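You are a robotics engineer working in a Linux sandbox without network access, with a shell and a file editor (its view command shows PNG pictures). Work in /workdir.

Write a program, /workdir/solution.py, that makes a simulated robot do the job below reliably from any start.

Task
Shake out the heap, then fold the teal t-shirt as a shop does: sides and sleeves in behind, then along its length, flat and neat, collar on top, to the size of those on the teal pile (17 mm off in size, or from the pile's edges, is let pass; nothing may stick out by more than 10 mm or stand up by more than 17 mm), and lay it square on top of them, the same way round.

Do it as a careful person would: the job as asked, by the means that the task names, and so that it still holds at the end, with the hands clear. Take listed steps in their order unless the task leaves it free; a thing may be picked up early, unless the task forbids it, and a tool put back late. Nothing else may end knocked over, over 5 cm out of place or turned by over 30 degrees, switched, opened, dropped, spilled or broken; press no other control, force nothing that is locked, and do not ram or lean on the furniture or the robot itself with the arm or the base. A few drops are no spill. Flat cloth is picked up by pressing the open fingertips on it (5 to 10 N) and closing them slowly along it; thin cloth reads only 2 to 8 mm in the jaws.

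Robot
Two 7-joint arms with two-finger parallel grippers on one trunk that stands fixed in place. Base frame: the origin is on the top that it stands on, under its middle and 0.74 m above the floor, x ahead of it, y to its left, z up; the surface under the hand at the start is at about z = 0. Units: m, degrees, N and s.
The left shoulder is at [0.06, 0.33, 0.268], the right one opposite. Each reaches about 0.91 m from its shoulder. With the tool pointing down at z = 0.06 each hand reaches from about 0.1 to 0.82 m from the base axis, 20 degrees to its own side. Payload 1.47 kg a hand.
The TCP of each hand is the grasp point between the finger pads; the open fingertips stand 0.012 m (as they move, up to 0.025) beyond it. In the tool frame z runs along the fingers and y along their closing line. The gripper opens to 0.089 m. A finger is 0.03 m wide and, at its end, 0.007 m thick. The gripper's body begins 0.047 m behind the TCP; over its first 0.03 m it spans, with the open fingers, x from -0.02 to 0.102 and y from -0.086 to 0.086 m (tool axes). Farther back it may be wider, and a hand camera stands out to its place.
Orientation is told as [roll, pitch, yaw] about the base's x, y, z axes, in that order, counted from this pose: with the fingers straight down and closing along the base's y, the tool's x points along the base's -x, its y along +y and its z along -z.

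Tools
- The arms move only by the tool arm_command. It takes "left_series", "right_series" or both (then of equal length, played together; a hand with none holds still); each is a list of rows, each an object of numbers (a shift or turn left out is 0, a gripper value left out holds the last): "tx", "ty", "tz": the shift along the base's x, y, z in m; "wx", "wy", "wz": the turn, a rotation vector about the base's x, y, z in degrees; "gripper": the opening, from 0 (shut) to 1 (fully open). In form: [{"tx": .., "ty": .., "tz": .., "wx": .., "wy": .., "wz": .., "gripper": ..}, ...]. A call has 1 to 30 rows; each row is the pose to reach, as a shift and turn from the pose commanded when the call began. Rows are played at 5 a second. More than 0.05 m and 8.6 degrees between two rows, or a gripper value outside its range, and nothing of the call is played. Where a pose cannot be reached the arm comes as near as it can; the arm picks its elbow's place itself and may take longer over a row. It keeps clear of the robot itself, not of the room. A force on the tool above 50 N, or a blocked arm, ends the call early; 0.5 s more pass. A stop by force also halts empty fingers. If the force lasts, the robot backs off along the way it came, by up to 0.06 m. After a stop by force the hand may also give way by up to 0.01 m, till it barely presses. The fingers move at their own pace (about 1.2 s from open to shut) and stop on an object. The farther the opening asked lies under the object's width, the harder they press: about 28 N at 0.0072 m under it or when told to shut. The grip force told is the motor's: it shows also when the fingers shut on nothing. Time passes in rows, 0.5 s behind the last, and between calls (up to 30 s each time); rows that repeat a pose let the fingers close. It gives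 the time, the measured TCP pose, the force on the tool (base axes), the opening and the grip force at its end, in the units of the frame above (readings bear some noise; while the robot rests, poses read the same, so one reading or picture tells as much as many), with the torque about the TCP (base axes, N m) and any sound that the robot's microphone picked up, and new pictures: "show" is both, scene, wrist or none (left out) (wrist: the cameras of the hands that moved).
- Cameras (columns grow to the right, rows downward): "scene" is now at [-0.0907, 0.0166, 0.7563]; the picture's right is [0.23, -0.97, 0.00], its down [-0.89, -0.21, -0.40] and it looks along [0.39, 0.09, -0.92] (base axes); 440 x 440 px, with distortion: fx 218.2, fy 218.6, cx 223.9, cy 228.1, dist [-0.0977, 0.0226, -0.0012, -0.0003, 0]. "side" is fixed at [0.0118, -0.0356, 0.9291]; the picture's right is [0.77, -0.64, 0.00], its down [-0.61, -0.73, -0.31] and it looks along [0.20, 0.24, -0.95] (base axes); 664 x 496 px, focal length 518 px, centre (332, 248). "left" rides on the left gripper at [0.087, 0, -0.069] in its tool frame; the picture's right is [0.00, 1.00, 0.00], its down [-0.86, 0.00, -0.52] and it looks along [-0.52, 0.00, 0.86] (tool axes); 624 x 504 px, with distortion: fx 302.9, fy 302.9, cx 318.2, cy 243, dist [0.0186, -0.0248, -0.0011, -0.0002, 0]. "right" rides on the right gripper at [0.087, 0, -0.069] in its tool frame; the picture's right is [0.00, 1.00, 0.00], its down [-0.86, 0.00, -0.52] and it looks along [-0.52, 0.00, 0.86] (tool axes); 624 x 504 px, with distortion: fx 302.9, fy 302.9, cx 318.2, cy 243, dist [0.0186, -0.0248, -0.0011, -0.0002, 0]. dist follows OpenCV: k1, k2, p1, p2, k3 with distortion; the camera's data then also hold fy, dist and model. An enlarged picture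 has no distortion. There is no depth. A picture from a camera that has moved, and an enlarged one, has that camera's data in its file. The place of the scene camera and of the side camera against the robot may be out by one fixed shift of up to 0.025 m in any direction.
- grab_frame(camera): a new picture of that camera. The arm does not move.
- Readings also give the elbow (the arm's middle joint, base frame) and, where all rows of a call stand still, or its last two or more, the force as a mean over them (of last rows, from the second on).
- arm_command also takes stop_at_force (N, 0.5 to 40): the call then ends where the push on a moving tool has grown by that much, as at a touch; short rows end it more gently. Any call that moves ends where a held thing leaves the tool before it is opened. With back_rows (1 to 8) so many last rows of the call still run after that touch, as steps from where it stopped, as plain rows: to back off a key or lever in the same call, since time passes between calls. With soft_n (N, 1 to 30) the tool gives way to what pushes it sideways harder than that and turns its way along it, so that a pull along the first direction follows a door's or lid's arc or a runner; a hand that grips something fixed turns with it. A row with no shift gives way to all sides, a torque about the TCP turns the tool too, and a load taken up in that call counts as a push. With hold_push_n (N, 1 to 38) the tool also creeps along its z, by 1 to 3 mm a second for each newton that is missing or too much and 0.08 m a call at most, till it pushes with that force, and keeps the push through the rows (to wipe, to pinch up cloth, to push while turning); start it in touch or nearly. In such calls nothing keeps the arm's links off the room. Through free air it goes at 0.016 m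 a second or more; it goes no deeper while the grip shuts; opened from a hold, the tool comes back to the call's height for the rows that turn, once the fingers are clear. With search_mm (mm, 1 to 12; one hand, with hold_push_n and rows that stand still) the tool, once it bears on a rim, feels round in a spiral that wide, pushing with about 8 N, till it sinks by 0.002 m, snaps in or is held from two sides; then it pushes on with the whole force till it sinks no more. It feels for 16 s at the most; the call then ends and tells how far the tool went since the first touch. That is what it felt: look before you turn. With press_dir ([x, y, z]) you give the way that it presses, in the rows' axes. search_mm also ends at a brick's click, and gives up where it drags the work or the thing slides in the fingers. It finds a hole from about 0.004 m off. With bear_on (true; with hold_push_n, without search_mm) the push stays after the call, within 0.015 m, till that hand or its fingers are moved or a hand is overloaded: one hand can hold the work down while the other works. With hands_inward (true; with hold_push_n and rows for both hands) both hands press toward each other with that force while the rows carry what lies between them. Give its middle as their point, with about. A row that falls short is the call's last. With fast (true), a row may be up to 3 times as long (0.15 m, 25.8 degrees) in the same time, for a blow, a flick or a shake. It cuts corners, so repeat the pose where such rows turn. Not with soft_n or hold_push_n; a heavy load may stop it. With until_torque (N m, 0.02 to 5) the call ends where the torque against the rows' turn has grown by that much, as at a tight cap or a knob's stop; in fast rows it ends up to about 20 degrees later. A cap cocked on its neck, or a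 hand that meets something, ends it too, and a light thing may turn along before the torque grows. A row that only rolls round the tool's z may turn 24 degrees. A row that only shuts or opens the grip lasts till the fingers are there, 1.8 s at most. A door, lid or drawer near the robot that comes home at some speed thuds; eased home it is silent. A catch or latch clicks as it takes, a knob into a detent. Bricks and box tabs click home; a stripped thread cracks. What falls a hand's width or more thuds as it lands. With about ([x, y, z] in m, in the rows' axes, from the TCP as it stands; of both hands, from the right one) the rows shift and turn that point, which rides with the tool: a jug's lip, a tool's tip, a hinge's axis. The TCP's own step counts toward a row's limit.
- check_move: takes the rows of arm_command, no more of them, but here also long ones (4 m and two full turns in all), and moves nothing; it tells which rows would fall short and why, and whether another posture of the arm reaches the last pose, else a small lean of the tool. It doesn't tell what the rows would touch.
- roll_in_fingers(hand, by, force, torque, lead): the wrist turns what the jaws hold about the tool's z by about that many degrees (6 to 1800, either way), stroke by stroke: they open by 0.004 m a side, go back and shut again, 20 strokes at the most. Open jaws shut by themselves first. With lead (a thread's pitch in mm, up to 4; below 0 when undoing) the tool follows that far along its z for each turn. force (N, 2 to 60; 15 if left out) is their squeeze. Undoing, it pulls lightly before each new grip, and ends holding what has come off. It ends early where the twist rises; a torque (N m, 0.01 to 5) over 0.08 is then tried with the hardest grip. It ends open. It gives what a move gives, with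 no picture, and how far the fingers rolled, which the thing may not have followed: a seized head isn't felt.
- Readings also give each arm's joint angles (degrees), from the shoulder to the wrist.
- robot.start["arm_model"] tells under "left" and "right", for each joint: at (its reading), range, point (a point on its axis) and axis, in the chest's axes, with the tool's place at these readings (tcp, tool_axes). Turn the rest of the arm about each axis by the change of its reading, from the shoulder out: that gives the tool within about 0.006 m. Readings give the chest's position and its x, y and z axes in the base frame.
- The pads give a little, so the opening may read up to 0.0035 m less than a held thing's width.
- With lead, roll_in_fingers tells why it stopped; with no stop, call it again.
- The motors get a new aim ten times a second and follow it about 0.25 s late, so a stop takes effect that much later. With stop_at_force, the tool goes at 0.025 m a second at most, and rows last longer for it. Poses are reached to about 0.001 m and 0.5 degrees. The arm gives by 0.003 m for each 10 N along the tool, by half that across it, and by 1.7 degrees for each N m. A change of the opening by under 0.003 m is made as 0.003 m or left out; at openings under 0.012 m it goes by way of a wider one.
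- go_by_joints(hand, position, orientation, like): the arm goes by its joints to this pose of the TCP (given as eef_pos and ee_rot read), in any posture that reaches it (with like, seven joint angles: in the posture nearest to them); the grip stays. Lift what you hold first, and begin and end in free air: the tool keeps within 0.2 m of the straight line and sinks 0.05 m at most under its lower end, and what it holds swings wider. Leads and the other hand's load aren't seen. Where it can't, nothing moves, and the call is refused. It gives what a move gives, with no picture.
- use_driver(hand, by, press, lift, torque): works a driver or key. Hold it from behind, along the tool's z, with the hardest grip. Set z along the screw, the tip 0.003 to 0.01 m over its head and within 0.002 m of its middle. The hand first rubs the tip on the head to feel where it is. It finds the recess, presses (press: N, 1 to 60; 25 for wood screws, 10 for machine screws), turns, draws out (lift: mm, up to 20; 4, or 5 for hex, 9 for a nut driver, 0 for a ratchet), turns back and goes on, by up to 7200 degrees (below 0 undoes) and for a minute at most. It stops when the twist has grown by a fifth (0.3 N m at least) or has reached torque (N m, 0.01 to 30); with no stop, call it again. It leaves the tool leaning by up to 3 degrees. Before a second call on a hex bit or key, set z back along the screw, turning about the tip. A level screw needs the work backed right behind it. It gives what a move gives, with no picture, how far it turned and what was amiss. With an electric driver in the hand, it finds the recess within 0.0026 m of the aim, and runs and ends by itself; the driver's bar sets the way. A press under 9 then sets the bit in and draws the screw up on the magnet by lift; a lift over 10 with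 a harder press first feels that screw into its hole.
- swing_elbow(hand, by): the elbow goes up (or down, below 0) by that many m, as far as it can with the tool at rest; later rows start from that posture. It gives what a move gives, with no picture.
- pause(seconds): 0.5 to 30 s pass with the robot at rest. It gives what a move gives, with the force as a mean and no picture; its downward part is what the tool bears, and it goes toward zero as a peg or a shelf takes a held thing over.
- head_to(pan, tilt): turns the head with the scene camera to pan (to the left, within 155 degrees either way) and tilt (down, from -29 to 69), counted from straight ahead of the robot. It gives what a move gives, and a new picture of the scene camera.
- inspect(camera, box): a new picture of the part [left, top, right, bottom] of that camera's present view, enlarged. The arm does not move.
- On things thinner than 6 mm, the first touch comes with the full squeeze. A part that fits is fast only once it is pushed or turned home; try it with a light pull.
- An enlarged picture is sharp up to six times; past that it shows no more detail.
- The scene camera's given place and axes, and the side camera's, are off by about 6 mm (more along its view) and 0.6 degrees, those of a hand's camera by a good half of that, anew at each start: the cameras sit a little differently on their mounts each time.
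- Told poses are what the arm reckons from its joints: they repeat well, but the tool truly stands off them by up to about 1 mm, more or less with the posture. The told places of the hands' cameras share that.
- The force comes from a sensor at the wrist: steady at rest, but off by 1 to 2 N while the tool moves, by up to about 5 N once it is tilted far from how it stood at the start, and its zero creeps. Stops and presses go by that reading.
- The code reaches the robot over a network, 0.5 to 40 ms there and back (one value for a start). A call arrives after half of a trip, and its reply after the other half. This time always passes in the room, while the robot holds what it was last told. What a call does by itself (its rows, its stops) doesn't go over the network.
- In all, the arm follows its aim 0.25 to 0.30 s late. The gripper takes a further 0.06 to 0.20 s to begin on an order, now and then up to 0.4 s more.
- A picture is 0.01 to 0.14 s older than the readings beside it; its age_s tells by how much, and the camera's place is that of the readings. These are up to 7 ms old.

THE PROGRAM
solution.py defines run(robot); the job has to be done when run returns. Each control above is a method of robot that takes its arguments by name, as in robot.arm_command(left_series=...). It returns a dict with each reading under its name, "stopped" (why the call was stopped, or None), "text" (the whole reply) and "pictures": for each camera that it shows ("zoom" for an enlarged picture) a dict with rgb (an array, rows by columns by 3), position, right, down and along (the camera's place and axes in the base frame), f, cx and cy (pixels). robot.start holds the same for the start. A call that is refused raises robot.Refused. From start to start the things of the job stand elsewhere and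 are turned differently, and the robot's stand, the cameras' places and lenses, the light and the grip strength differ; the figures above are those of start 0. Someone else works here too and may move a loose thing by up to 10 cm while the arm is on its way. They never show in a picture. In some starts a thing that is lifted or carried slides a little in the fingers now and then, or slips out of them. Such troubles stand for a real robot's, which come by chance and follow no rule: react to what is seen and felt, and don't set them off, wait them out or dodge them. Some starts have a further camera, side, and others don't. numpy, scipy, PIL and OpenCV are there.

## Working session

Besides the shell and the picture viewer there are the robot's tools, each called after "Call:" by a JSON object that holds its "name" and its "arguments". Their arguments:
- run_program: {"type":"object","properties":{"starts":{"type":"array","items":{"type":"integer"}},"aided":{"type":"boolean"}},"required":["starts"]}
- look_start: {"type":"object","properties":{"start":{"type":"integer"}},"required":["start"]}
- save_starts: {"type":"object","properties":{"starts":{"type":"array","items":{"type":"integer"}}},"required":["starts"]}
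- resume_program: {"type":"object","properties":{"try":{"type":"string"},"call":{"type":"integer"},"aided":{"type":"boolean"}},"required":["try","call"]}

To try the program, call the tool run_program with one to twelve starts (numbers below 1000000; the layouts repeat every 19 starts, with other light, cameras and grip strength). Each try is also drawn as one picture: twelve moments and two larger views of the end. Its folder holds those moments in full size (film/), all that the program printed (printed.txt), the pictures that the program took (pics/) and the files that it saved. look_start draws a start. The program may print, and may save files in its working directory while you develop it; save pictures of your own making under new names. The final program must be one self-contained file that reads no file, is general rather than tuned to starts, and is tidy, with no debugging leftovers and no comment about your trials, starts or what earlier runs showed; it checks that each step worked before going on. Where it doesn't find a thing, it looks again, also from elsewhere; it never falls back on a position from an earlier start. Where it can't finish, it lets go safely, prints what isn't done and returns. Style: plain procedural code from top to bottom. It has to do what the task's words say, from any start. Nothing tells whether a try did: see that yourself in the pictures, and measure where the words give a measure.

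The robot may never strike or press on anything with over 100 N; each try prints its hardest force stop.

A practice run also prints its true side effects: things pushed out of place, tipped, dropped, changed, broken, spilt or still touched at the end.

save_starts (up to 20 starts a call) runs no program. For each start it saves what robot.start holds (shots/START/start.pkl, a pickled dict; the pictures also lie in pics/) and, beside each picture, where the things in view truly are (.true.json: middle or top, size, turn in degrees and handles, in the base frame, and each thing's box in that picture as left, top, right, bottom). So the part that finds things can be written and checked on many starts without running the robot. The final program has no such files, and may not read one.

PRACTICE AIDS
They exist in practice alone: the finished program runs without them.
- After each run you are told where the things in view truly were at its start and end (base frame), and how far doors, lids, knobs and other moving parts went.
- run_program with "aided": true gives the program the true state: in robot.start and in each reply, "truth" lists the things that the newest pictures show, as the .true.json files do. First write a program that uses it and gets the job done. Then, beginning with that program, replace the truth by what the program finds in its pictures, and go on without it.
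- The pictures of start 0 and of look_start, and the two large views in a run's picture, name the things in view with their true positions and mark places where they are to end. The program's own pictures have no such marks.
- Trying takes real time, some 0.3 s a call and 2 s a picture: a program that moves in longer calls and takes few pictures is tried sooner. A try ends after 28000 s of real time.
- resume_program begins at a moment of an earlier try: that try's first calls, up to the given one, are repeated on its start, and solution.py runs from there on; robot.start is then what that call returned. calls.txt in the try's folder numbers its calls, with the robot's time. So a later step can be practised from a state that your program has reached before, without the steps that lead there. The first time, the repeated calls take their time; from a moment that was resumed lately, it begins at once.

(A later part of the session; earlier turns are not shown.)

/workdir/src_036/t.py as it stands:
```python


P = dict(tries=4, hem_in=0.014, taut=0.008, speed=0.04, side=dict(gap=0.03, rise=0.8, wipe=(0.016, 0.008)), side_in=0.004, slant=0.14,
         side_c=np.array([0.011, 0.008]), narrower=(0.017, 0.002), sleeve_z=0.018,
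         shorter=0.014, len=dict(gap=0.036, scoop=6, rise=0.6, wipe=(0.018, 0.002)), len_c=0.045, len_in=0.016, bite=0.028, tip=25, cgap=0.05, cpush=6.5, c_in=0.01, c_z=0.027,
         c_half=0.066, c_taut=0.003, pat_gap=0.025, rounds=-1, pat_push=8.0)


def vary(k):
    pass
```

```bash
cd /workdir; cat src/a_body.py src/b_motion.py
```

```text
import itertools

import cv2
import numpy as np
from scipy.spatial.transform import Rotation as Rot

HANDS = ('left', 'right')
OTHER = {'left': 'right', 'right': 'left'}
BASE = {'left': np.array([0.06, 0.33]), 'right': np.array([0.06, -0.33])}
SHOULDER_Z = 0.268
DOWN = np.diag([-1.0, 1.0, -1.0])
FULL = 0.089
SHELF_Z, SHELF_DEPTH = 0.70, 0.24       # room left along the wall behind the table for what hangs on it
S = {}


# ---------------------------------------------------------------- geometry
# A "stance" of a hand is [x, y, z, cam, tilt_x, tilt_y]: the lowest edge of the shut fingertips, the
# direction of its camera side and the way and angle that its fingertips lean (degrees).

def unit(a):
    return np.stack([np.cos(np.radians(a)), np.sin(np.radians(a))], -1)


def angle(v):
    v = np.asarray(v)
    return np.degrees(np.arctan2(v[..., 1], v[..., 0]))


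def wrap(a):
    return (a + 180.0) % 360.0 - 180.0


def norm(v):
    return np.linalg.norm(v, axis=-1)


def normed(v):
    return v / np.maximum(norm(v), 1e-9)[..., None]


def left_of(v):
    return np.stack([-v[..., 1], v[..., 0]], -1)


def dot(a, b):
    return np.sum(a * b, -1)


def middle(o):
    return (o.max(0) + o.min(0)) / 2


def ring(centre, radius):
    return centre + radius * unit(np.arange(0.0, 360.0, 30.0))


def stance(h, xy, z, cam=None, tilt=(0.0, 0.0)):
    az = angle(np.asarray(xy)[:2] - BASE[h])
    return np.array([xy[0], xy[1], z, az if cam is None else az + wrap(cam - az), tilt[0], tilt[1]])


def raised(V, dz):
    return V + np.array([0, 0, dz, 0, 0, 0])


def tip_offset(R):
    edge = np.clip(6 * R[..., 2, :2], -1, 1) * [0.015, 0.007]
    return 0.0245 * R[..., 2] - edge[..., :1] * R[..., 0] - edge[..., 1:] * R[..., 1]


def tool_pose(V):
    """TCP place and tool axes of stances."""
    V = np.asarray(V, float)
    flat = V.reshape(-1, 6)
    zero = np.zeros(len(flat))
    swing = Rot.from_rotvec(np.stack([flat[:, 5], -flat[:, 4], zero], 1), degrees=True)
    twist = Rot.from_rotvec(np.stack([zero, zero, flat[:, 3] + 180], 1), degrees=True)
    R = ((swing * twist).as_matrix() @ DOWN).reshape(V.shape[:-1] + (3, 3))
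    return V[..., :3] - tip_offset(R), R


def stance_of(h, p, R):
    tilt = normed(R[:2, 2]) * np.degrees(np.arccos(np.clip(-R[2, 2], -1, 1)))
    swing = Rot.from_rotvec([tilt[1], -tilt[0], 0], degrees=True).as_matrix()
    tips = p + tip_offset(R)
    return stance(h, tips, tips[2], angle((swing.T @ R)[:, 0]), tilt)


# ---------------------------------------------------------------- room for the arms
HAND_BALLS = np.array([[0, 0, 0], [0, 0.035, -0.06], [0, -0.035, -0.06], [0.085, 0, -0.08],
                       [0, 0, -0.11], [0, 0, -0.175], [0, 0, -0.24]])
RADII = np.array([0.02, 0.035, 0.035, 0.032, 0.048, 0.045, 0.05,
                  0.06, 0.05, 0.05, 0.06, 0.08, 0.07, 0.07, 0.09, 0.07, 0.065])
SPACING = RADII[:, None] + RADII
SPACING[5:9, 12:] += 0.015       # the robot keeps a wrist farther from the other arm's shoulder than the balls do
SPACING = np.maximum(SPACING, SPACING.T)


def limbs(h, V):
    """Balls that cover the arm with its elbow on top, and how far (m) its joints stay from their limits."""
    p, R = tool_pose(V)
    z = R[..., 2]
    shoulder = np.r_[BASE[h], SHOULDER_Z]
    flange = p - 0.247 * z
    fore = normed((flange - shoulder) * [1, 1, 0]) + [0, 0, 0.3]
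    for _ in range(6):
        side = normed(fore - dot(fore, z)[..., None] * z)
        wrist = flange - 0.076 * side
        out = normed((wrist - shoulder) * [1, 1, 0])
        W = dot(wrist - shoulder, out) + 1j * (wrist[..., 2] - SHOULDER_Z)
        D = np.abs(W)
        E = 0.2977 * W / D * np.exp(1j * np.arccos(np.clip((D * D - 0.0347) / (0.5954 * D), -1, 1)))
        f = (W - E) / np.abs(W - E) * np.exp(-0.2225j)
        fore = f.real[..., None] * out + f.imag[..., None] * [0, 0, 1]
    arm = np.stack([W, W - 0.09 * f, W - 0.18 * f, W - 0.27 * f, E, 0.68 * E, 0.36 * E, 0 * E, 0 * E - 0.11j, 0 * E - 0.21j], -1)
    arm = shoulder + arm.real[..., None] * out[..., None, :] + arm.imag[..., None] * [0, 0, 1]
    hand = p[..., None, :] + np.einsum('...ij,kj->...ki', R, HAND_BALLS)
    bend = np.degrees(np.arccos(np.clip(dot(fore, z), -1, 1)))
    roll = np.degrees(np.arccos(np.clip(dot(side, R[..., 0]), -1, 1)))
    up = normed([0, 0, 1] - fore[..., 2:] * fore)
    twist = np.degrees(np.arccos(np.clip(-dot(normed(z - dot(z, fore)[..., None] * fore), up), -1, 1)))
    joints = np.minimum.reduce([0.645 - D, (D - 0.175) / 1.5, (W.real - 0.07) / 2, (bend - 8) / 400, (160 - roll) / 800, (95 - twist) / 600])
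    return np.concatenate([hand, arm], -2), joints


def room_around(P):
    """Least room (m) that an arm's balls leave to the walls, the shelf, the mast and the arm itself."""
    gaps = np.hypot(P[..., 0] - np.clip(P[..., 0], -0.08, np.where(P[..., 2] < 0.2, 0.05, 0.0)), P[..., 1]) - 0.035
    for normal, offset, wall in S['edges']:
        if wall:
            a = offset + 0.01 - P[..., :2] @ normal
            shelf = np.hypot(np.maximum(a - SHELF_DEPTH, 0), np.maximum(SHELF_Z - P[..., 2], 0))
            gaps = np.minimum.reduce([gaps, a, shelf if wall == 'back' else a])
    gaps[..., 1:7] = np.minimum(gaps[..., 1:7], P[..., 1:7, 2] + 0.02)
    own = norm(P[..., :7, None, :] - P[..., None, 14:, :]) - RADII[:7, None] - RADII[14:]
    return np.minimum((gaps - RADII)[..., :12].min(-1), own.min((-1, -2)) + 0.015)


def slack(h, V):
    """Least room (m) that stances leave, to the joints' limits and around the arm."""
    P, joints = limbs(h, V)
    return np.minimum(room_around(P), joints)


def apart(L, R):
    """Least distance between the two arms, from their balls."""
    L, R = L.astype(np.float32), R.astype(np.float32)
    d2 = dot(L, L)[..., :, None] + dot(R, R)[..., None, :] - 2 * L @ np.swapaxes(R, -1, -2)
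    return (np.sqrt(np.maximum(d2, 0)) - SPACING).min((-1, -2))


ENOUGH = 0.025
HOVER = 0.06
NO_SPINS = (0.0,), (0.0,)
# Leans of a hand about its closing line, at the beginning and the end of a path.
ANY_LEAN = [(a, b) for a in range(-40, 51, 10) for b in range(-40, 51, 10) if abs(a - b) <= 50]
STEADY_LEAN = [(a, a) for a in range(-40, 41, 5)]
SLOW_LEAN = [(a, a + b) for a in range(-40, 41, 5) for b in (0, 15, -15, 30, -30) if abs(a + b) <= 50]


def with_hover(V):
    return np.concatenate([V, raised(V[..., [0, -1], :], HOVER)], -2)


def postures(h, way, keep, spins=(0.0,), leans=ANY_LEAN):
    """The best ways for a hand to follow a path of stances, leaning about its closing line, either side forward, turned by one of the spins."""
    az = angle(way[:, :2] - BASE[h])
    spin, flip, a, b = np.array([(s, f, a, b) for s in spins for f in (0.0, 180.0) for a, b in leans if a == b or len(way) > 1]).T
    V = np.tile(way, (len(spin), 1, 1))
    V[..., 3] += (az[0] + wrap(way[0, 3] + spin + flip - az[0]) - way[0, 3])[:, None]
    V[..., 4:] += np.linspace(a, b, len(way)).T[..., None] * unit(V[..., 3])
    costs = (np.abs(a) + np.abs(b) + (1 if leans is ANY_LEAN else 4) * np.abs(a - b) + 2 * np.abs(spin)) * 6e-5 + np.abs(V[..., 3] - az).max(1) * 2e-5
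    costs += 0.03 * max(norm(way[:, :2] - BASE[h]).max() - 0.45, 0)
    room = np.minimum(slack(h, with_hover(V)).min(1), ENOUGH)
    order = np.argsort(costs - room)
    rank = np.where(flip[order] > 0, np.cumsum(flip[order] > 0), np.cumsum(flip[order] == 0))
    best = order[rank <= keep]
    return V[best], room[best], costs[best]


def share_out(ways, keep=40, spins=NO_SPINS, orders=(HANDS, HANDS[::-1]), leans=ANY_LEAN):
    """Gives one or two paths to the hands. Returns the room that this leaves and each hand's stances, in the paths' order."""
    found = []
    for order in orders:
        sets = {h: postures(h, way, keep, spin, leans) for h, way, spin in zip(order, ways, spins)}
        if len(ways) == 1:
            V, room, cost = sets[order[0]]
            found.append((room[0] - cost[0], room[0], {order[0]: V[0]}))
            continue
        (VL, room_l, cost_l), (VR, room_r, cost_r) = sets['left'], sets['right']
        room = np.minimum(room_l[:, None], room_r)
        if room.max() > -0.03:
            L, R = limbs('left', with_hover(VL))[0], limbs('right', with_hover(VR))[0]
            room = np.minimum(room, apart(L[:, None], R[None]).min(-1))
        else:
            room = room - 0.2
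        score = room - cost_l[:, None] - cost_r
        i, j = np.unravel_index(score.argmax(), score.shape)
        found.append((score[i, j], room[i, j], {h: VL[i] if h == 'left' else VR[j] for h in order}))
    return max(found, key=lambda f: f[0])[1:]


def room_along(legs):
    """Least room that both arms have on straight ways through these legs."""
    ways = {h: np.concatenate([np.linspace(a[h], b[h], 6) for a, b in zip(legs, legs[1:])]) for h in HANDS}
    return min(min(slack(h, ways[h]).min() for h in HANDS), apart(*(limbs(h, ways[h])[0] for h in HANDS)).min())


# ---------------------------------------------------------------- moving
class Halt(Exception):
    """A move or a grasp did not come off; the step may be tried again."""


class Slip(Halt):
    """The cloth left a hand on the way; holds the legs that were still to go."""


class Spoilt(Exception):
    """The shirt does not lie as a step needs it; it has to be shaken out anew."""


def measured(h):
    r = S['last']
    return np.array(r[h + '_eef_pos']), Rot.from_euler('xyz', r[h + '_ee_rot'], degrees=True).as_matrix() @ DOWN


def take_reading(reply, hands=()):
    """Keeps a reply; the named hands are from now on taken to be aimed where they stand."""
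    S['last'] = reply
    for h in hands:
        S['aim'][h] = stance_of(h, *measured(h))
    return reply


def force(h):
    return np.array(S['last'][h + '_wrist_force'])


def opening(h):
    return S['last'][h + '_finger_gap']


def forward(h, q):
    """TCP place, tool axes and the joints' points and axes at these joint angles."""
    model = S['model'][h]
    turns = Rot.from_rotvec(normed(np.array(model['axis'])) * np.subtract(q, model['at'])[:, None], degrees=True).as_matrix()
    R, t, points, axes = np.eye(3), np.array(S['chest']), [], []
    for a, p, turn in zip(model['axis'], model['point'], turns):
        points.append(R @ p + t)
        axes.append(R @ a)
        t, R = t + R @ (p - turn @ p), R @ turn
    return R @ np.array(model['tcp']) + t, R @ np.array(model['tool_axes']).T, np.array(points), np.array(axes)


def joint_step(h, q, p, R, free=slice(None)):
    """The least change of the free joints that takes the tool toward a pose."""
    t, Q, points, axes = forward(h, q)
    miss = np.r_[p - t, 0.3 * Rot.from_matrix(R @ Q.T).as_rotvec()]
    J = np.r_[np.cross(axes, t - points).T, 0.3 * axes.T][:, free]
    change = np.degrees(J.T @ np.linalg.solve(J @ J.T + 2e-5 * np.eye(6), miss))
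    return change * min(1.0, 20.0 / max(np.abs(change).max(), 1e-9))


def upright_posture(h, V):
    """Joint angles for a stance, with the elbow on top."""
    p, R = tool_pose(V)
    sign = -1.0 if h == 'left' else 1.0
    az = angle((p - 0.2 * R[:, 2])[:2] - BASE[h])
    q = np.array([sign * az, 10.0, 0.0, 110.0, 0.0, 60.0, sign * wrap(az - V[3])])
    free = [0, 1, 3, 4, 5, 6]
    for _ in range(40):
        q[free] += joint_step(h, q, p, R, free)
    return wrap(q)


def jump(robot, h, V):
    """Goes by joints to a stance, in the posture with the elbow on top."""
    p, R = tool_pose(V)
    rpy = Rot.from_matrix(R @ DOWN.T).as_euler('xyz', degrees=True)
    reply = take_reading(robot.go_by_joints(hand=h, position=p.tolist(), orientation=rpy.tolist(), like=upright_posture(h, V).tolist()))
    remark(reply)  #dbg
    S['aim'][h] = V
    if reply['stopped']:
        take_reading(reply, [h])
        raise Halt('an arm was stopped')


def centre_elbow(robot, h):
    """Brings an elbow back on top: by the joints where the hand may sway as much as that takes, else by a swing."""
    V = S['aim'][h]
    sway = max(min(0.25 * V[2], slack(h, V)), 0.003) if opening(h) > 0.012 else 0.004
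    for swung in (False, True):
        halfway = (np.array(S['last'][h + '_joint angles']) + upright_posture(h, V)) / 2
        if V[2] > 0.04 and norm(forward(h, halfway)[0] - tool_pose(V)[0]) < sway:
            try:
                return jump(robot, h, V)
            except robot.Refused as why:  #dbg
                log('      refused', why)  #dbg
            except robot.Refused:
                pass
        if not swung:
            take_reading(robot.swing_elbow(hand=h, by=0.15))


def foreseen(h, way):
    """The balls that cover an arm as it follows stances: with the elbow on top, and as it drifts from its present posture."""
    q = np.array(S['last'][h + '_joint angles'])
    way = np.vstack([S['aim'][h], way])
    on_top = limbs(h, way)[0]
    P = on_top.copy()
    for k, V in enumerate(way):
        for pose in zip(*tool_pose(np.linspace(way[max(k - 1, 0)], V, 4)[1:])):
            q += joint_step(h, q, *pose)
        _, _, points, axes = forward(h, q)
        fore = axes[4] * np.sign(axes[4] @ (points[4] - points[3]))
        P[k, 7:11] = points[4] - np.outer([0, 0.09, 0.18, 0.27], fore)
        P[k, 11:14] = points[1] + np.outer([1, 0.68, 0.36], points[3] - points[1])
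    return on_top, P


def mind_elbows(robot, rows):
    """Brings elbows back on top that are about to drift too near to something. Returns how many rows can then be played."""
    count = len(next(iter(rows.values())))
    centred = []
    while True:
        balls = {h: foreseen(h, rows.get(h, np.zeros((0, 6)))) for h in HANDS}
        safe, rooms = {}, []
        for h in HANDS:
            drift = norm(balls[h][0][:, 11] - balls[h][1][:, 11])
            planned, room = (np.minimum(room_around(P), apart(P, balls[OTHER[h]][1])) for P in balls[h])
            S['drift'][h] = drift[0] if h in centred else min(S['drift'][h], drift[0])
            bad = drift > S['drift'][h] + np.where(room < np.minimum(planned - 0.008, 0.02), 0.012, 0.11 if h in rows else 1.0)
            safe[h] = min(int(np.argmax(np.r_[bad[1:], True])), count) if len(bad) > 1 else count
            rooms += [room] * (h in rows)
            if h in centred or safe[h] < 2 and safe[h] < count: log('      elbow', h, S['last']['time'], np.round(drift[:3], 3), np.round(room[:3], 3))  #dbg
        due = [h for h in HANDS if safe[h] < min(2, count) and h not in centred]
        if not due:
            size = min(max(min(safe.values()), 2), count)
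            if min(room[1:size + 1].min() for room in rooms) < 0.002: log('      tight', S['last']['time'], [np.round(room[[0, room[:size + 1].argmin()]], 3) for room in rooms])  #dbg
            if any(room[1:size + 1].min() < min(room[0] - 0.002, -0.018) for room in rooms):
                raise Halt('the way is not free')
            return size
        centre_elbow(robot, due[0])
        centred.append(due[0])


def play(robot, rows, gaps, **options):
    """Plays rows of stances (hand -> array) with their openings (hand -> list)."""
    count, k = len(next(iter(rows.values()))), 0
    while k < count:
        size = 30 if 'fast' in options else mind_elbows(robot, {h: V[k:k + 30] for h, V in rows.items()})
        part = {h: V[k:k + size] for h, V in rows.items()}
        series = {}
        for h, V in part.items():
            p0, R0 = tool_pose(S['aim'][h])
            p, R = tool_pose(V)
            steps = np.c_[p - p0, Rot.from_matrix(R @ R0.T).as_rotvec(degrees=True)]
            series[h + '_series'] = [dict(zip(('tx', 'ty', 'tz', 'wx', 'wy', 'wz'), map(float, s))) for s in steps]
            for row, gap in zip(series[h + '_series'], gaps[h][k:]):
                if gap is not None:
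                    row['gripper'] = min(float(gap) / FULL, 1.0)
        reply = take_reading(robot.arm_command(**series, **options))
        remark(reply)  #dbg
        if reply['stopped'] or 'out of reach' in reply['text']:
            take_reading(reply, rows)
            if 'left the tool' not in str(reply['stopped']):
                raise Halt('an arm was stopped')
            k += int(sum(norm(V[:, :3] - S['aim'][h][:3]) + np.abs(wrap(V[:, 3] - S['aim'][h][3])) / 200 for h, V in part.items()).argmin())
            for h, V in rows.items():
                S['aim'][h][3] = V[k, 3] + wrap(S['aim'][h][3] - V[k, 3])
            raise Slip([dict({h: V[i] for h, V in rows.items()}, gap=next(iter(gaps.values()))[i]) for i in range(k, count)])
        for h, V in part.items():
            S['aim'][h] = np.array(V[-1])
        k += size


def glide(robot, *legs, step=0.045, turn=8.0, **options):
    """Goes through legs (hand -> stance). A leg may also give 'gap', its own 'step' and its least 'rows'."""
    hands = [h for h in HANDS if any(h in leg for leg in legs)]
    now = {h: S['aim'][h] for h in hands}
    rows, gaps = {h: [] for h in hands}, {h: [] for h in hands}
    for leg in legs:
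        count = leg.get('rows', 1)
        for h in hands:
            p, R = tool_pose(np.linspace(now[h], leg.get(h, now[h]), 5))
            turned = np.degrees(Rot.from_matrix(R[1:] @ np.swapaxes(R[:-1], 1, 2)).magnitude())
            count = max(count, 4 * norm(np.diff(p, axis=0)).max() / leg.get('step', step), 4 * turned.max() / turn)
        count = int(np.ceil(count))
        for h in hands:
            rows[h] += list(np.linspace(now[h], leg.get(h, now[h]), count + 1)[1:])
            gaps[h] += [leg.get('gap') if h in leg else None] * count
            now[h] = rows[h][-1]
    play(robot, {h: np.array(V) for h, V in rows.items()}, gaps, **options)


def past_slips(robot, *legs, **options):
    """Goes through legs, and goes on where the robot stops because cloth left a hand."""
    while legs:
        try:
            legs = glide(robot, *legs, **options)
        except Slip as slip:
            legs = slip.args[0][1:]


def grip(robot, hands, gap):
    take_reading(robot.arm_command(**{h + '_series': [{'gripper': gap / FULL}] for h in hands}))


def round_base(h, A, B, f):
    """Stances between two others, on a curve round the arm's base."""
    ends = []
    for V in (A, B):
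        az, out = angle(V[:2] - BASE[h]), normed(V[:2] - BASE[h])
        ends.append([norm(V[:2] - BASE[h]), az, V[2], wrap(V[3] - az), V[4:] @ out, V[4:] @ left_of(out)])
    r, az, z, cam, ahead, aside = (np.array(ends[0]) + np.outer(f, np.subtract(ends[1], ends[0]))).T
    out = unit(az)
    V = np.c_[BASE[h] + r[:, None] * out, z, az + cam, ahead[:, None] * out + aside[:, None] * left_of(out)]
    V[:, 3] += A[3] - (ends[0][1] + ends[0][3])
    return V


def resting(h):
    out = unit(30.0 if h == 'left' else -3.0)
    return stance(h, BASE[h] + 0.36 * out, 0.2, tilt=5 * out)


def slack_alone(h, V):
    """Least room (m) that stances leave while the other arm rests."""
    P, joints = limbs(h, V)
    return np.minimum.reduce([room_around(P), joints, apart(P, limbs(OTHER[h], resting(OTHER[h]))[0])])


def travel(robot, goals, gap=None):
    """Takes empty hands through free air to stances. The other hand, unless it is shut, makes way if it has to."""
    start = dict(S['aim'])
    goals = {h: V for h, V in goals.items() if np.abs(V - start[h]).max() > 1e-6} or goals
    f = np.linspace(0, 1, 7)[1:]
    rest = {h: resting(h) for h in HANDS}
    plans = []
    for aside in ({}, rest) if len(goals) == 1 else ({},):
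        end = {**start, **aside, **goals}
        lifted = {h: raised(V, max(HOVER - V[2], 0)) if end[h] is not V else V for h, V in start.items()}
        plans.append([lifted, end])
        for h in HANDS:
            o = OTHER[h]
            plans.append([lifted, {h: end[h], o: lifted[o]}, end])
            plans.append([lifted, {h: rest[h], o: end[o]}, end])
            plans.append([lifted, {h: rest[h], o: lifted[o]}, {h: rest[h], o: end[o]}, end])
    shut = [h for h in HANDS if h not in goals and opening(h) < 0.012]
    best = None
    for plan in [plan for plan in plans if all(leg[h] is start[h] for leg in plan for h in shut)]:
        ways = {h: np.concatenate([round_base(h, a[h], b[h], f) for a, b in zip(plan, plan[1:])]) for h in HANDS}
        between = apart(*(limbs(h, ways[h])[0] for h in HANDS))
        room = np.minimum.reduce([slack(h, ways[h]) for h in HANDS] + [between])
        length = np.maximum(*(norm(np.diff(ways[h][:, :3], axis=0)) for h in HANDS)).sum()
        score = min(room.min(), ENOUGH) + 0.3 * min(room[-1], ENOUGH) + 0.1 * min(between[1:-2].min(), 0.08) - 0.005 * length - 0.001 * len(plan)
        if best is None or score > best[0]:
            best = score, plan, ways, room.min()
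    _, plan, ways, room = best
    if room < 0.005: log('   travel room', round(room, 3), len(plan))  #dbg
    if room < min(room_along([start, start]), 0.0) - 0.01:
        raise Halt('there is no free way')
    moving = [h for h in HANDS if np.abs(ways[h] - start[h]).max() > 1e-6] or list(goals)
    marks = {h: np.vstack([plan[0][h], ways[h]])[::2] for h in moving}
    for h in moving:
        marks[h][:, 3] = np.unwrap(marks[h][:, 3], period=360)
    legs = [dict({h: marks[h][i] for h in moving}, gap=gap if i else None) for i in range(len(marks[moving[0]]))]
    glide(robot, *legs[all(plan[0][h][2] == start[h][2] for h in moving):], step=0.049, turn=8.4)
    for h in moving:
        V = S['aim'][h]
        S['aim'][h] = stance(h, V, V[2], V[3], V[4:])


def through(marks, spacing=0.04):
    """Places along the straight lines through some marks."""
    marks = np.array(marks, float)
    return np.vstack([marks[0]] + [np.linspace(a, b, int(norm(b - a) / spacing) + 2)[1:] for a, b in zip(marks, marks[1:])])


def free_way(h, points, cam=None):
    """Stances at these places that lean toward or away from the arm's base as little and as evenly as leaves it room."""
    leans = np.arange(-40, 71, 2.0)
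    V = np.array([[stance(h, p, p[2], cam)] * len(leans) for p in points])
    V[..., 4:] = leans[:, None] * normed(V[..., :2] - BASE[h])
    wrist = norm(limbs(h, V)[0][..., 7, :2] - BASE[h])
    costs = np.abs(leans) * 2e-4 + 2 * np.maximum(ENOUGH - slack(h, V), 0) + 0.6 * np.maximum(0.15 - wrist, 0)
    change = 3e-4 * np.maximum(np.abs(leans[:, None] - leans) - 6, 0) ** 2
    for k in range(1, len(V)):
        costs[k] += (costs[k - 1] + change).min(1)
    best = [costs[-1].argmin()]
    for k in range(len(V) - 2, -1, -1):
        best.insert(0, (costs[k] + change[best[0]]).argmin())
    return V[np.arange(len(V)), best]


CAMERA = np.array([0.087, 0, -0.069])
CAMERA_AXES = np.array([[0, 1, 0], [-0.856, 0, -0.517], [-0.517, 0, 0.856]])


def clear_of_fingers(u, v):
    """How far directions in a hand camera's view lie from its open fingers and from the picture's borders."""
    u = np.abs(u)
    past = np.maximum.reduce([0.13 - v, np.minimum(0.68 - v, 0.32 - u), 0.7 * (u - 0.42 - v)])
    return np.minimum.reduce([past, 1.0 - u, v + 0.78])


def viewpoint(points, height, hands=HANDS, sway=0.0):
    """A hand and a stance from which its camera, at a height, has a free view of these places, also when shifted sideways by sway."""
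    hull = cv2.convexHull(points.astype(np.float32))[:, 0]
    hull = np.linspace(hull, np.roll(hull, 1, 0), 4)[1:].transpose(1, 0, 2).reshape(-1, 2)[::len(hull) // 12 + 1]
    target, half = middle(points), np.ptp(points, axis=0).mean() / 2
    lean, turn, aim = np.array(list(itertools.product(np.arange(-12.0, 46.0, 6.0), np.arange(-120.0, 121.0, 15.0), (-28, -23, -18, -13)))).T
    options = []
    for h in hands:
        cam = angle(target - BASE[h]) + turn
        ahead = np.tan(np.radians(lean + aim))
        V = np.c_[np.zeros((len(lean), 3)), cam, lean[:, None] * unit(cam)]
        p, R = tool_pose(V)
        eye = np.c_[target - (ahead * height)[:, None] * unit(cam), np.full(len(lean), height)]
        V[:, :3] = eye - R @ CAMERA - p
        rays = (np.c_[hull, np.zeros(len(hull))] - eye[:, None]) @ R @ CAMERA_AXES.T
        framed = clear_of_fingers(rays[..., 0] / rays[..., 2], rays[..., 1] / rays[..., 2]).min(1)
        balls = limbs(h, V)[0]
        down = np.clip(1 - balls[:, 12:, 2:] / height, 0, 1)
        sight = norm(balls[:, 12:, :2] - eye[:, None, :2] - down * (target - eye[:, None, :2])) - RADII[12:] - down[..., 0] * half
        other = limbs(OTHER[h], resting(OTHER[h]) if len(hands) == 2 else S['aim'][OTHER[h]])[0]
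        room = np.minimum.reduce([slack(h, V), norm(balls[:, 7, :2] - BASE[h]) - 0.13 - sway, apart(balls, other) - 0.01]) - 0.5 * sway
        effort = np.maximum(norm(V[:, :3] - S['aim'][h][:3]) / 0.25, np.abs(wrap(S['aim'][h][3] - angle(S['aim'][h][:2] - BASE[h])) - turn) / 42)
        score = (np.minimum(room, ENOUGH) + 0.3 * np.minimum(sight.min(1), 0) + 0.3 * np.minimum(framed - 0.05, 0)
                 - 0.02 * np.abs(ahead) - 3e-5 * np.abs(turn) - 0.002 * effort)
        options.append((score.max(), h, V[score.argmax()]))
    _, h, V = max(options, key=lambda option: option[0])
    return h, stance(h, V, V[2], V[3], V[4:])


# ---------------------------------------------------------------- taking and letting go of cloth
def press(robot, spots, push, tolerance=1.7):
    """Comes down from above on stances and corrects their height till each hand bears with this force."""
    zero = {h: force(h)[2] for h in spots}
    aim = dict(spots)
    glide(robot, {h: raised(V, 0.014) for h, V in aim.items()}, dict(aim, rows=2))
    for _ in range(4):
        felt = {h: force(h)[2] - zero[h] for h in spots}
        log('   press', {h[0]: (round(float(felt[h]), 1), round(float(aim[h][2]), 4)) for h in spots})  #dbg
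        if all(abs(f - push) < tolerance for f in felt.values()):
            break
        aim = {h: raised(aim[h], np.clip((f - push) * 0.00055, -0.004, 0.006) - (0.001 if f < 0.7 else 0)) for h, f in felt.items()}
        glide(robot, dict(aim, rows=2))


def pinch(robot, spots, inward, gap, push=7.0, least=0.0014):
    """Presses the open fingertips on the cloth at stances and shuts them; a hand that misses tries farther inward."""
    travel(robot, {h: raised(V, HOVER) for h, V in spots.items()}, gap)
    S['seen'] = None
    for _ in range(3):
        press(robot, spots, push)
        grip(robot, spots, 0.0)
        tell('pinched', list(spots))  #dbg
        spots = {h: V + np.r_[0.004 * inward[h], 0, 0, 0, 0] for h, V in spots.items() if opening(h) < least}
        if not spots:
            return
        gap, push = gap + 0.008, push + 1.0
        glide(robot, dict({h: raised(S['aim'][h], 0.006) for h in spots}, gap=0.012, rows=2),
              dict({h: raised(V, 0.03) for h, V in spots.items()}, gap=gap, rows=3))
    raise Halt('the fingers did not get hold of the cloth')
```

```bash
cd /workdir; cat src/c_see.py; cat src/t.py; cat src/x_debug.py
```

```text
# ---------------------------------------------------------------- pictures
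def project(pic, P):
    d = np.asarray(P, float) - pic['position']
    z = d @ pic['along']
    x, y = d @ pic['right'] / np.maximum(z, 1e-3), d @ pic['down'] / np.maximum(z, 1e-3)
    r2 = x * x + y * y
    if pic.get('dist') is not None:
        k1, k2, p1, p2, k3 = pic['dist']
        s = 1 + k1 * r2 + k2 * r2 ** 2 + k3 * r2 ** 3
        x, y = x * s + 2 * p1 * x * y + p2 * (r2 + 2 * x * x), y * s + p1 * (r2 + 2 * y * y) + 2 * p2 * x * y
    uv = np.stack([pic['f'] * x + pic['cx'], pic.get('fy', pic['f']) * y + pic['cy']], -1)
    return np.where(((z < 0.01) | (r2 > 2.6))[..., None], -1e4, uv)


def grid(centre, half, cell):
    """Places on a square of the table, with x along the columns and y along the rows."""
    a = np.arange(-half, half + cell / 2, cell)
    return np.stack(np.meshgrid(centre[0] + a, centre[1] + a), -1)


def sample(pic, image, G, z=0.0):
    """What an image of this picture shows at places of a grid, at height z."""
    uv = project(pic, np.dstack([G, np.broadcast_to(z, G.shape[:2])])).astype(np.float32)
    return cv2.remap(image.astype(np.float32), uv[..., 0], uv[..., 1], cv2.INTER_LINEAR)


def blur(image, sigma):
    return cv2.GaussianBlur(image.astype(np.float32), (0, 0), sigma)


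def opened(mask, size):
    return cv2.morphologyEx(mask.astype(np.uint8), cv2.MORPH_OPEN, np.ones((size, size), np.uint8)) > 0


def grown(mask, size):
    return cv2.dilate(mask.astype(np.uint8), np.ones((size, size), np.uint8)) > 0


def tealness(pic):
    r, g, b = blur(pic['rgb'], 0.8).transpose(2, 0, 1)
    return (np.minimum(g, 1.25 * b) - r) / (g + r + 20)


def shading(pic, fine, coarse):
    light = np.log(pic['rgb'].mean(2) + 5)
    return blur(light, fine) - blur(light, coarse)


def past_fingers(pic):
    """The part of a hand camera's picture that its open fingers leave free."""
    v, u = np.indices(pic['rgb'].shape[:2])
    return clear_of_fingers((u - pic['cx']) / pic['f'], (v - pic['cy']) / pic['f']) > 0


def patches(mask, G, least=0.004):
    """Outlines of the patches in a mask that cover at least that area, the largest first."""
    cell = G[0, 1, 0] - G[0, 0, 0]
    found = cv2.findContours(mask.astype(np.uint8), cv2.RETR_EXTERNAL, cv2.CHAIN_APPROX_NONE)[0]
    found = sorted((c for c in found if cv2.contourArea(c) * cell ** 2 >= least), key=cv2.contourArea, reverse=True)
    return [G[c[:, 0, 1], c[:, 0, 0]] for c in found]


def filled(o, G):
    cells = np.round((o - G[0, 0]) / (G[0, 1, 0] - G[0, 0, 0])).astype(np.int32)
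    return cv2.fillPoly(np.zeros(G.shape[:2], np.uint8), [cells], 1) > 0


def area(o):
    return cv2.contourArea(o.astype(np.float32))


def depth_in(o, p):
    return cv2.pointPolygonTest(o.astype(np.float32), (float(p[0]), float(p[1])), True)


def extent(o, p, u, half=0.008):
    """How far an outline reaches from p along u, within a narrow lane."""
    lane = np.abs((o - p) @ left_of(u)) < half
    if not lane.any():
        raise Spoilt('the cloth does not lie as it should')
    far = (o[lane] - p) @ u
    return float(np.median(far[far > far.max() - 0.02]))


def straightest(points, guess, span, both=True, cell=0.001):
    """The direction near a guess along which the points (and, with both, across which) line up best."""
    def sharpness(a):
        bins = [np.bincount(((c - c.min()) / cell).astype(int) + 8, minlength=1) for c in (points @ unit(a + 90), points @ unit(a))]
        return sum(np.sum(np.convolve(b, np.hanning(11)) ** 2) for b in bins[:1 + both])
    return max(guess + np.arange(-span, span + 0.1, 0.5), key=sharpness)


def heights(pics, G, low, high):
    """Height of the surface over a grid, from two pictures of a hand camera."""
    grains = [shading(pic, 0.8, 3) for pic in pics]
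    levels = np.arange(low, high, 0.0015)
    scores = []
    for z in levels:
        a, b = (sample(pic, grain, G, z) for pic, grain in zip(pics, grains))
        scores.append(blur(a * b, 5) / np.sqrt(blur(a * a, 5) * blur(b * b, 5) + 1e-12))
    return cv2.medianBlur(levels[np.argmax(scores, 0)].astype(np.float32), 5)


MOUNT_SHIFTS = np.array(list(itertools.product(range(-9, 10), range(-7, 8), range(-12, 18)))) / 1000


def note_mount(h, pic):
    """Scores the shifts of a hand camera on its mount by how well they fit the edges of the open fingers in a picture."""
    p, R = measured(h)
    k = np.linspace(0, 1, 12)[:, None]
    edges = np.vstack([[-0.011, 0, 0.012] + k * [0.022, 0, 0], [0.015, 0, 0.006] - k * [0, 0, 0.028]])
    rim = np.vstack([edges + [0, side * opening(h) / 2, 0] for side in (1, -1)])
    light = blur(np.log(pic['rgb'].mean(2) + 10), 1.0)
    slope = np.clip(np.roll(light, -2, 1) - np.roll(light, 2, 1), -0.5, 0.5)
    uv = project(pic, p + (rim - MOUNT_SHIFTS[:, None]) @ R.T).astype(np.float32)
    S['fit'][h] += (cv2.remap(slope, uv[..., 0], uv[..., 1], cv2.INTER_LINEAR) * -np.sign(rim[:, 1])).mean(1)
    weights = np.maximum(S['fit'][h] - 0.9 * S['fit'][h].max(), 0) + 1e-12
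    S['mount'][h] = weights @ MOUNT_SHIFTS / weights.sum()
    log('   mount', h, np.round(S['mount'][h] * 1000, 1), round(S['fit'][h].max(), 2)) if S['fit'][h].max() < 1.2 else 0  #dbg


# ---------------------------------------------------------------- the table
ROOM = grid([0.4, 0.2], 0.95, 0.01)


def past_robot(pic):
    """The part of a picture that the arms and the mast leave free."""
    chains = [(np.array([[0, 0, 0], [-0.02, 0, 0.68]]), 0.045)]
    for h in HANDS:
        tcp, _, joints, _ = forward(h, S['last'][h + '_joint angles'])
        chains.append((np.vstack([np.r_[BASE[h], 0], joints[1:], tcp]), 0.095))
    free = np.ones(pic['rgb'].shape[:2], np.uint8)
    for chain, radius in chains:
        for p in np.linspace(chain[:-1], chain[1:], 12).reshape(-1, 3):
            u, v = project(pic, p)
            depth = (p - pic['position']) @ pic['along']
            if u > -1e3 and depth > 0.3:
                cv2.circle(free, (int(u), int(v)), int(pic['f'] * radius / depth), 0, -1)
    return free > 0


def top_view(pic, usable):
    """A picture laid on the table's plane: what it sees, its warmth, its greenness and its teal."""
    r, g, b = np.log(blur(pic['rgb'], 1.0) + 3).transpose(2, 0, 1)
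    return dict(seen=sample(pic, usable, ROOM) > 0.99, warm=sample(pic, r - b, ROOM),
                green=sample(pic, blur(g - 0.6 * r - 0.4 * b, 1.5), ROOM), teal=sample(pic, tealness(pic), ROOM) > 0.06)


def edge_lengths(view, normal):
    """For each offset along a normal, the length of line at which the table's colour gives way to another."""
    def at(name, k):
        return cv2.warpAffine(view[name].astype(np.float32), np.c_[np.eye(2), -k * normal], view[name].shape[::-1])
    usable = (at('plain', -1.5) > 0.99) & (at('plain', 1.5) > 0.99) & (at('warm', -1.5) > view['wood'] - 0.15)
    step = sum(np.clip((at(name, -1.5) - at(name, 1.5))[usable] / size, -1, 1) for name, size in (('warm', 0.2), ('green', 0.04)))
    return np.bincount(np.round(ROOM[usable] @ normal / 0.01).astype(int) + 200, step, 400) * 0.005


def table_edges(head_views, hand_views, near):
    """The table's edges as (outward normal, offset, wall). A wall is the one at the table's 'back' or one at an 'end'."""
    views = []
    for view in head_views + hand_views:
        plain = view['seen'] & ~grown(view['teal'], 5)
        close = plain & (norm(ROOM - near) < 0.45)
        if close.sum() > 200:
            wood = np.percentile(view['warm'][close], 70)
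            views.append(dict(view, wood=wood, plain=plain & ~grown(view['warm'] > wood + 0.4, 5), rough=any(view is v for v in head_views)))
    def lengths(a):
        return sum(np.convolve(edge_lengths(v, unit(a)), [0.1, 0.25, 0.3, 0.25, 0.1] if v['rough'] else [1.0], 'same') for v in views)
    def strength(a):
        return sum(lengths(a + turn).max() ** 2 for turn in (0, 90, 180, 270))
    along = max(np.arange(0.0, 90.0, 2.0), key=strength)
    along = max(along + np.arange(-1.5, 1.6, 0.5), key=strength)
    lines = []
    for a in along + np.array([0, 90, 180, 270]):
        found = lengths(a)
        found[:int(max(p @ unit(a) for p in (near, *BASE.values())) / 0.01) + 208] = 0
        k = np.argmax(found * np.linspace(1.6, 0.4, 400))
        if found[k] > 0.04:
            lines.append((unit(a), (k - 200) * 0.01))
    over = np.array([ROOM @ normal - offset for normal, offset in lines])
    edges = []
    for i, (normal, offset) in enumerate(lines):
        beyond = (over[i] > 0.03) & (over[i] < 0.25) & (np.delete(over, i, 0) < -0.05).all(0)
        before = (over < -0.03).all(0) & (over[i] > -0.25)
        drops = [np.median(tones[before & v['plain']], 0) - tones[beyond & v['plain']]
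                 for v in views if (before & v['plain']).any() for tones in [np.dstack([v['warm'] - 4.5 * v['green'], v['green']])]]
        if sum(map(len, drops)) > 50:
            (greyer, redder), (all_greyer, _) = np.percentile(np.concatenate(drops), [50, 20], axis=0)
            log('   edge', int(angle(normal)), round(offset, 2), round(greyer, 2), round(redder, 3))  #dbg
            if greyer > 0.11 or redder > 0.012:
                edges.append((normal, offset, bool(greyer > 0.11 and all_greyer > 0.04)))
    backs = [wall and any(not w and n @ normal < -0.9 and o + offset < 1.0 for n, o, w in edges) for normal, offset, wall in edges]
    return [(normal, offset, wall and ('back' if back or not any(backs) else 'end')) for (normal, offset, wall), back in zip(edges, backs)]


# ---------------------------------------------------------------- the shirt in a picture
def body_frame(o, e):
    """Middle of the hem, direction to the collar and the body's width, from an outline and a rough direction."""
    for _ in range(2):
        s = o @ e - np.percentile(o @ e, 5)
        sides = o[(s > 0.035) & (s < 0.19)]
        if len(sides) < 20:
            raise Spoilt('the shirt does not lie open')
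        e = unit(straightest(sides, angle(e), 20, both=False))
    t = sides @ left_of(e)
    mid = (t.max() + t.min()) / 2
    low, high = np.median(t[t < mid]), np.median(t[t > mid])
    centre = (sides @ e).mean() * e + (low + high) / 2 * left_of(e)
    return centre - extent(o, centre, -e, 0.07) * e, e, high - low


def print_mask(teal, red, inside):
    return ~grown(~inside, 5) & (teal < 0.55 * np.median(teal[inside])) & (red > 1.2 * np.median(red[inside]))


def printed(pic, o, z):
    """Outlines of the print within a piece of teal cloth, the largest first."""
    G = grid(middle(o), np.ptp(o, axis=0).max() / 2 + 0.01, 0.001)
    return patches(print_mask(sample(pic, tealness(pic), G, z), sample(pic, pic['rgb'][..., 0], G, z), filled(o, G)), G, 1e-5)


def print_pose(pic, o, z):
    """Middle of the printed disc and the direction across the wings in it, if they show."""
    marks = printed(pic, o, z)
    if not marks or not 0.004 < area(marks[0]) < 0.011:
        return None
    G = grid(middle(marks[0]), 0.09, 0.001)
    emblem = filled(marks[0], G)
    disc = cv2.morphologyEx(emblem.astype(np.uint8), cv2.MORPH_OPEN, cv2.getStructuringElement(cv2.MORPH_ELLIPSE, (51, 51))) > 0
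    wings = G[emblem & ~grown(disc, 11)]
    if not disc.any() or len(wings) < 30:
        return None
    return G[disc].mean(0), np.linalg.svd(wings - wings.mean(0), full_matrices=False)[2][1]


P = dict(hem_in=0.014, taut=0.008, speed=0.04, side=dict(gap=0.03, rise=0.8, wipe=(0.016, 0.008)), side_in=0.004, slant=0.14,
         side_c=np.array([0.011, 0.008]), narrower=(0.017, 0.002), sleeve_z=0.018,
         shorter=0.011, len=dict(gap=0.036, scoop=6, rise=0.6, wipe=(0.018, 0.002)), len_c=0.045, len_in=0.016, bite=0.025, tip=25, cgap=0.05, cpush=6.5, c_in=0.01, c_z=0.027,
         c_half=0.066, c_taut=0.003, pat_gap=0.025, rounds=-1, pat_push=8.0)


def vary(k):
    pass
def trouble(robot, step, setbacks):
    pass


import time, traceback


def log(*a):
    with open('log.txt', 'a') as f:
        print(*a, file=f)


def remark(r):
    keys = ('time', 'left_', 'right_', 'chest', 'head pan', 'pictures')
    x = ' / '.join(l for l in r['text'].split('\n') if not l.startswith(keys) and 'joints allow' not in l and 'so far' not in l)
    if x:
        log('   >>', r['time'], x[:300], [(r[h + '_elbow'], r[h + '_eef_pos']) for h in HANDS] if r['stopped'] else '')


def tell(tag, hands=HANDS):
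    r = S['last']
    log(tag, 't', r['time'], *[
        f"| {h[0]} {np.round(r[h+'_eef_pos'],3).tolist()} F{r[h+'_wrist_force'][2]} gap {r[h+'_finger_gap']} q{[int(a) for a in r[h+'_joint angles']]}" for h in hands])


def truth(r):
    for t in r.get('truth', []) or []:
        if t['name'].startswith('folded') and t['centre'][2] > 0.02:
            log('    truth pile', t['centre'], t['yaw'])
            S.setdefault('T', {})['pile'] = t
        if t['name'] == 'teal t-shirt':
            S.setdefault('T', {})['tee'] = t
            log('    truth', {k: v for k, v in t.items() if k not in ('name', 'box', 'own_corners')})


def save(name, im):
    S['n'] = S.get('n', 0) + 1
    cv2.imwrite('m%02d_%s.png' % (S['n'], name), np.clip(im, 0, 255).astype('u1'))


def upright(im):
    return np.ascontiguousarray(np.swapaxes(im, 0, 1)[::-1, ::-1])


def keep(name, pic, o, z):
    G = grid(middle(o), 0.15, 0.001) if name == 'packet' else grid(middle(o), 0.3, 0.002)
    save(name, upright(sample(pic, pic['rgb'], G, z)[..., ::-1]))


def keep_relief(name, pics, G, H, low):
    rgb = sample(pics[0], pics[0]['rgb'], G, low + 0.02)
    col = cv2.applyColorMap(np.clip((H - low) / 0.05 * 255, 0, 255).astype('u1'), cv2.COLORMAP_JET)
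    found = patches(sample(pics[0], tealness(pics[0]), G, low + 0.015) > 0.06, G)
    if found:
        inside = filled(found[0], G)
        col[~inside] //= 4
        core = ~grown(~inside, 21)
        log('relief', name, 'median %.3f p95 %.3f p99.5 %.3f' % tuple(np.percentile(H[core] - low, [50, 95, 99.5])))
    if name != 'piled':
        save('r' + name, np.hstack([upright(rgb[..., ::-1])[20:-20, 20:-20], upright(col)[20:-20, 20:-20]]))


def outline(pic, G, H):
    p = S['pile']
    a = np.arange(-0.16, 0.1601, 0.001)
    Q = p['centre'] - a[:, None, None] * p['up'] - a[None, :, None] * left_of(p['up'])
    M = ((Q - G[0, 0]) / 0.001).astype('f4')
    rgb = np.ascontiguousarray(sample(pic, pic['rgb'], Q, p['top'] + 0.02)[..., ::-1].clip(0, 255).astype('u1'))
    col = cv2.applyColorMap(np.clip((H - 0.006) / 0.05 * 255, 0, 255).astype('u1'), cv2.COLORMAP_JET)
    col = cv2.remap(col, M[..., 0], M[..., 1], cv2.INTER_LINEAR)
    box = np.array([[x * p['width'] / 2, y * p['length'] / 2] for x, y in ((1, 1), (1, -1), (-1, -1), (-1, 1))])
    for im in (rgb, col):
        cv2.polylines(im, [np.round(160 - 1000 * box).astype('i4')], True, (0, 0, 255), 1)
    save('rpiled', np.hstack([rgb, col[:, 40:-40]]))


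def measure(robot, final=False):
    """Logs the true place of the shirt against the true pile."""
    if 'truth' not in robot.start or not S['piled']:
        return
    T = S.setdefault('T', {})
    if final:
        truth(robot.head_to(pan=float(angle(S['pile']['centre'] - S['head'][:2])), tilt=60.0))
    if 'pile' in T and 'tee' in T:
        c, a = np.array(T['pile']['centre'][:2]), T['pile']['yaw'] + 90.0
        F = np.c_[unit(a), unit(a + 90)]
        log('TRUE', 'final' * final, 'mid', np.round(1000 * (np.array(T['tee']['centre'][:2]) - c) @ F), np.round(1000 * (np.array(T['tee']['corners'])[:, :2] - c) @ F).astype(int).tolist(),
            'top', T['tee']['top_z'], 'pile seen off', np.round(1000 * (S['pile']['centre'] - c) @ F), round(wrap(angle(S['pile']['up']) - a), 1))


def closeup(robot, h, name):
    pic = robot.grab_frame(camera=h)['pictures'][h]
    save(name, pic['rgb'][60:440, 60:560, ::-1])


STARTS = {0: 0.3728, 1: 0.3552, 2: 0.3408, 3: 0.3995, 4: 0.3771, 5: 0.3693, 6: 0.4629, 7: 0.3525, 8: 0.3837, 9: 0.3892, 10: 0.3426, 11: 0.3935, 12: 0.3476, 13: 0.4137, 14: 0.477, 15: 0.4228, 16: 0.4168, 17: 0.3526, 18: 0.3707}


def which(robot):
    x = robot.start['left_eef_pos'][0]
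    return min(STARTS, key=lambda k: abs(STARTS[k] - x))


def run(robot):
    try:
        vary(which(robot))
        work(robot)
        tell('end')
    except Exception:
        log(traceback.format_exc())
```

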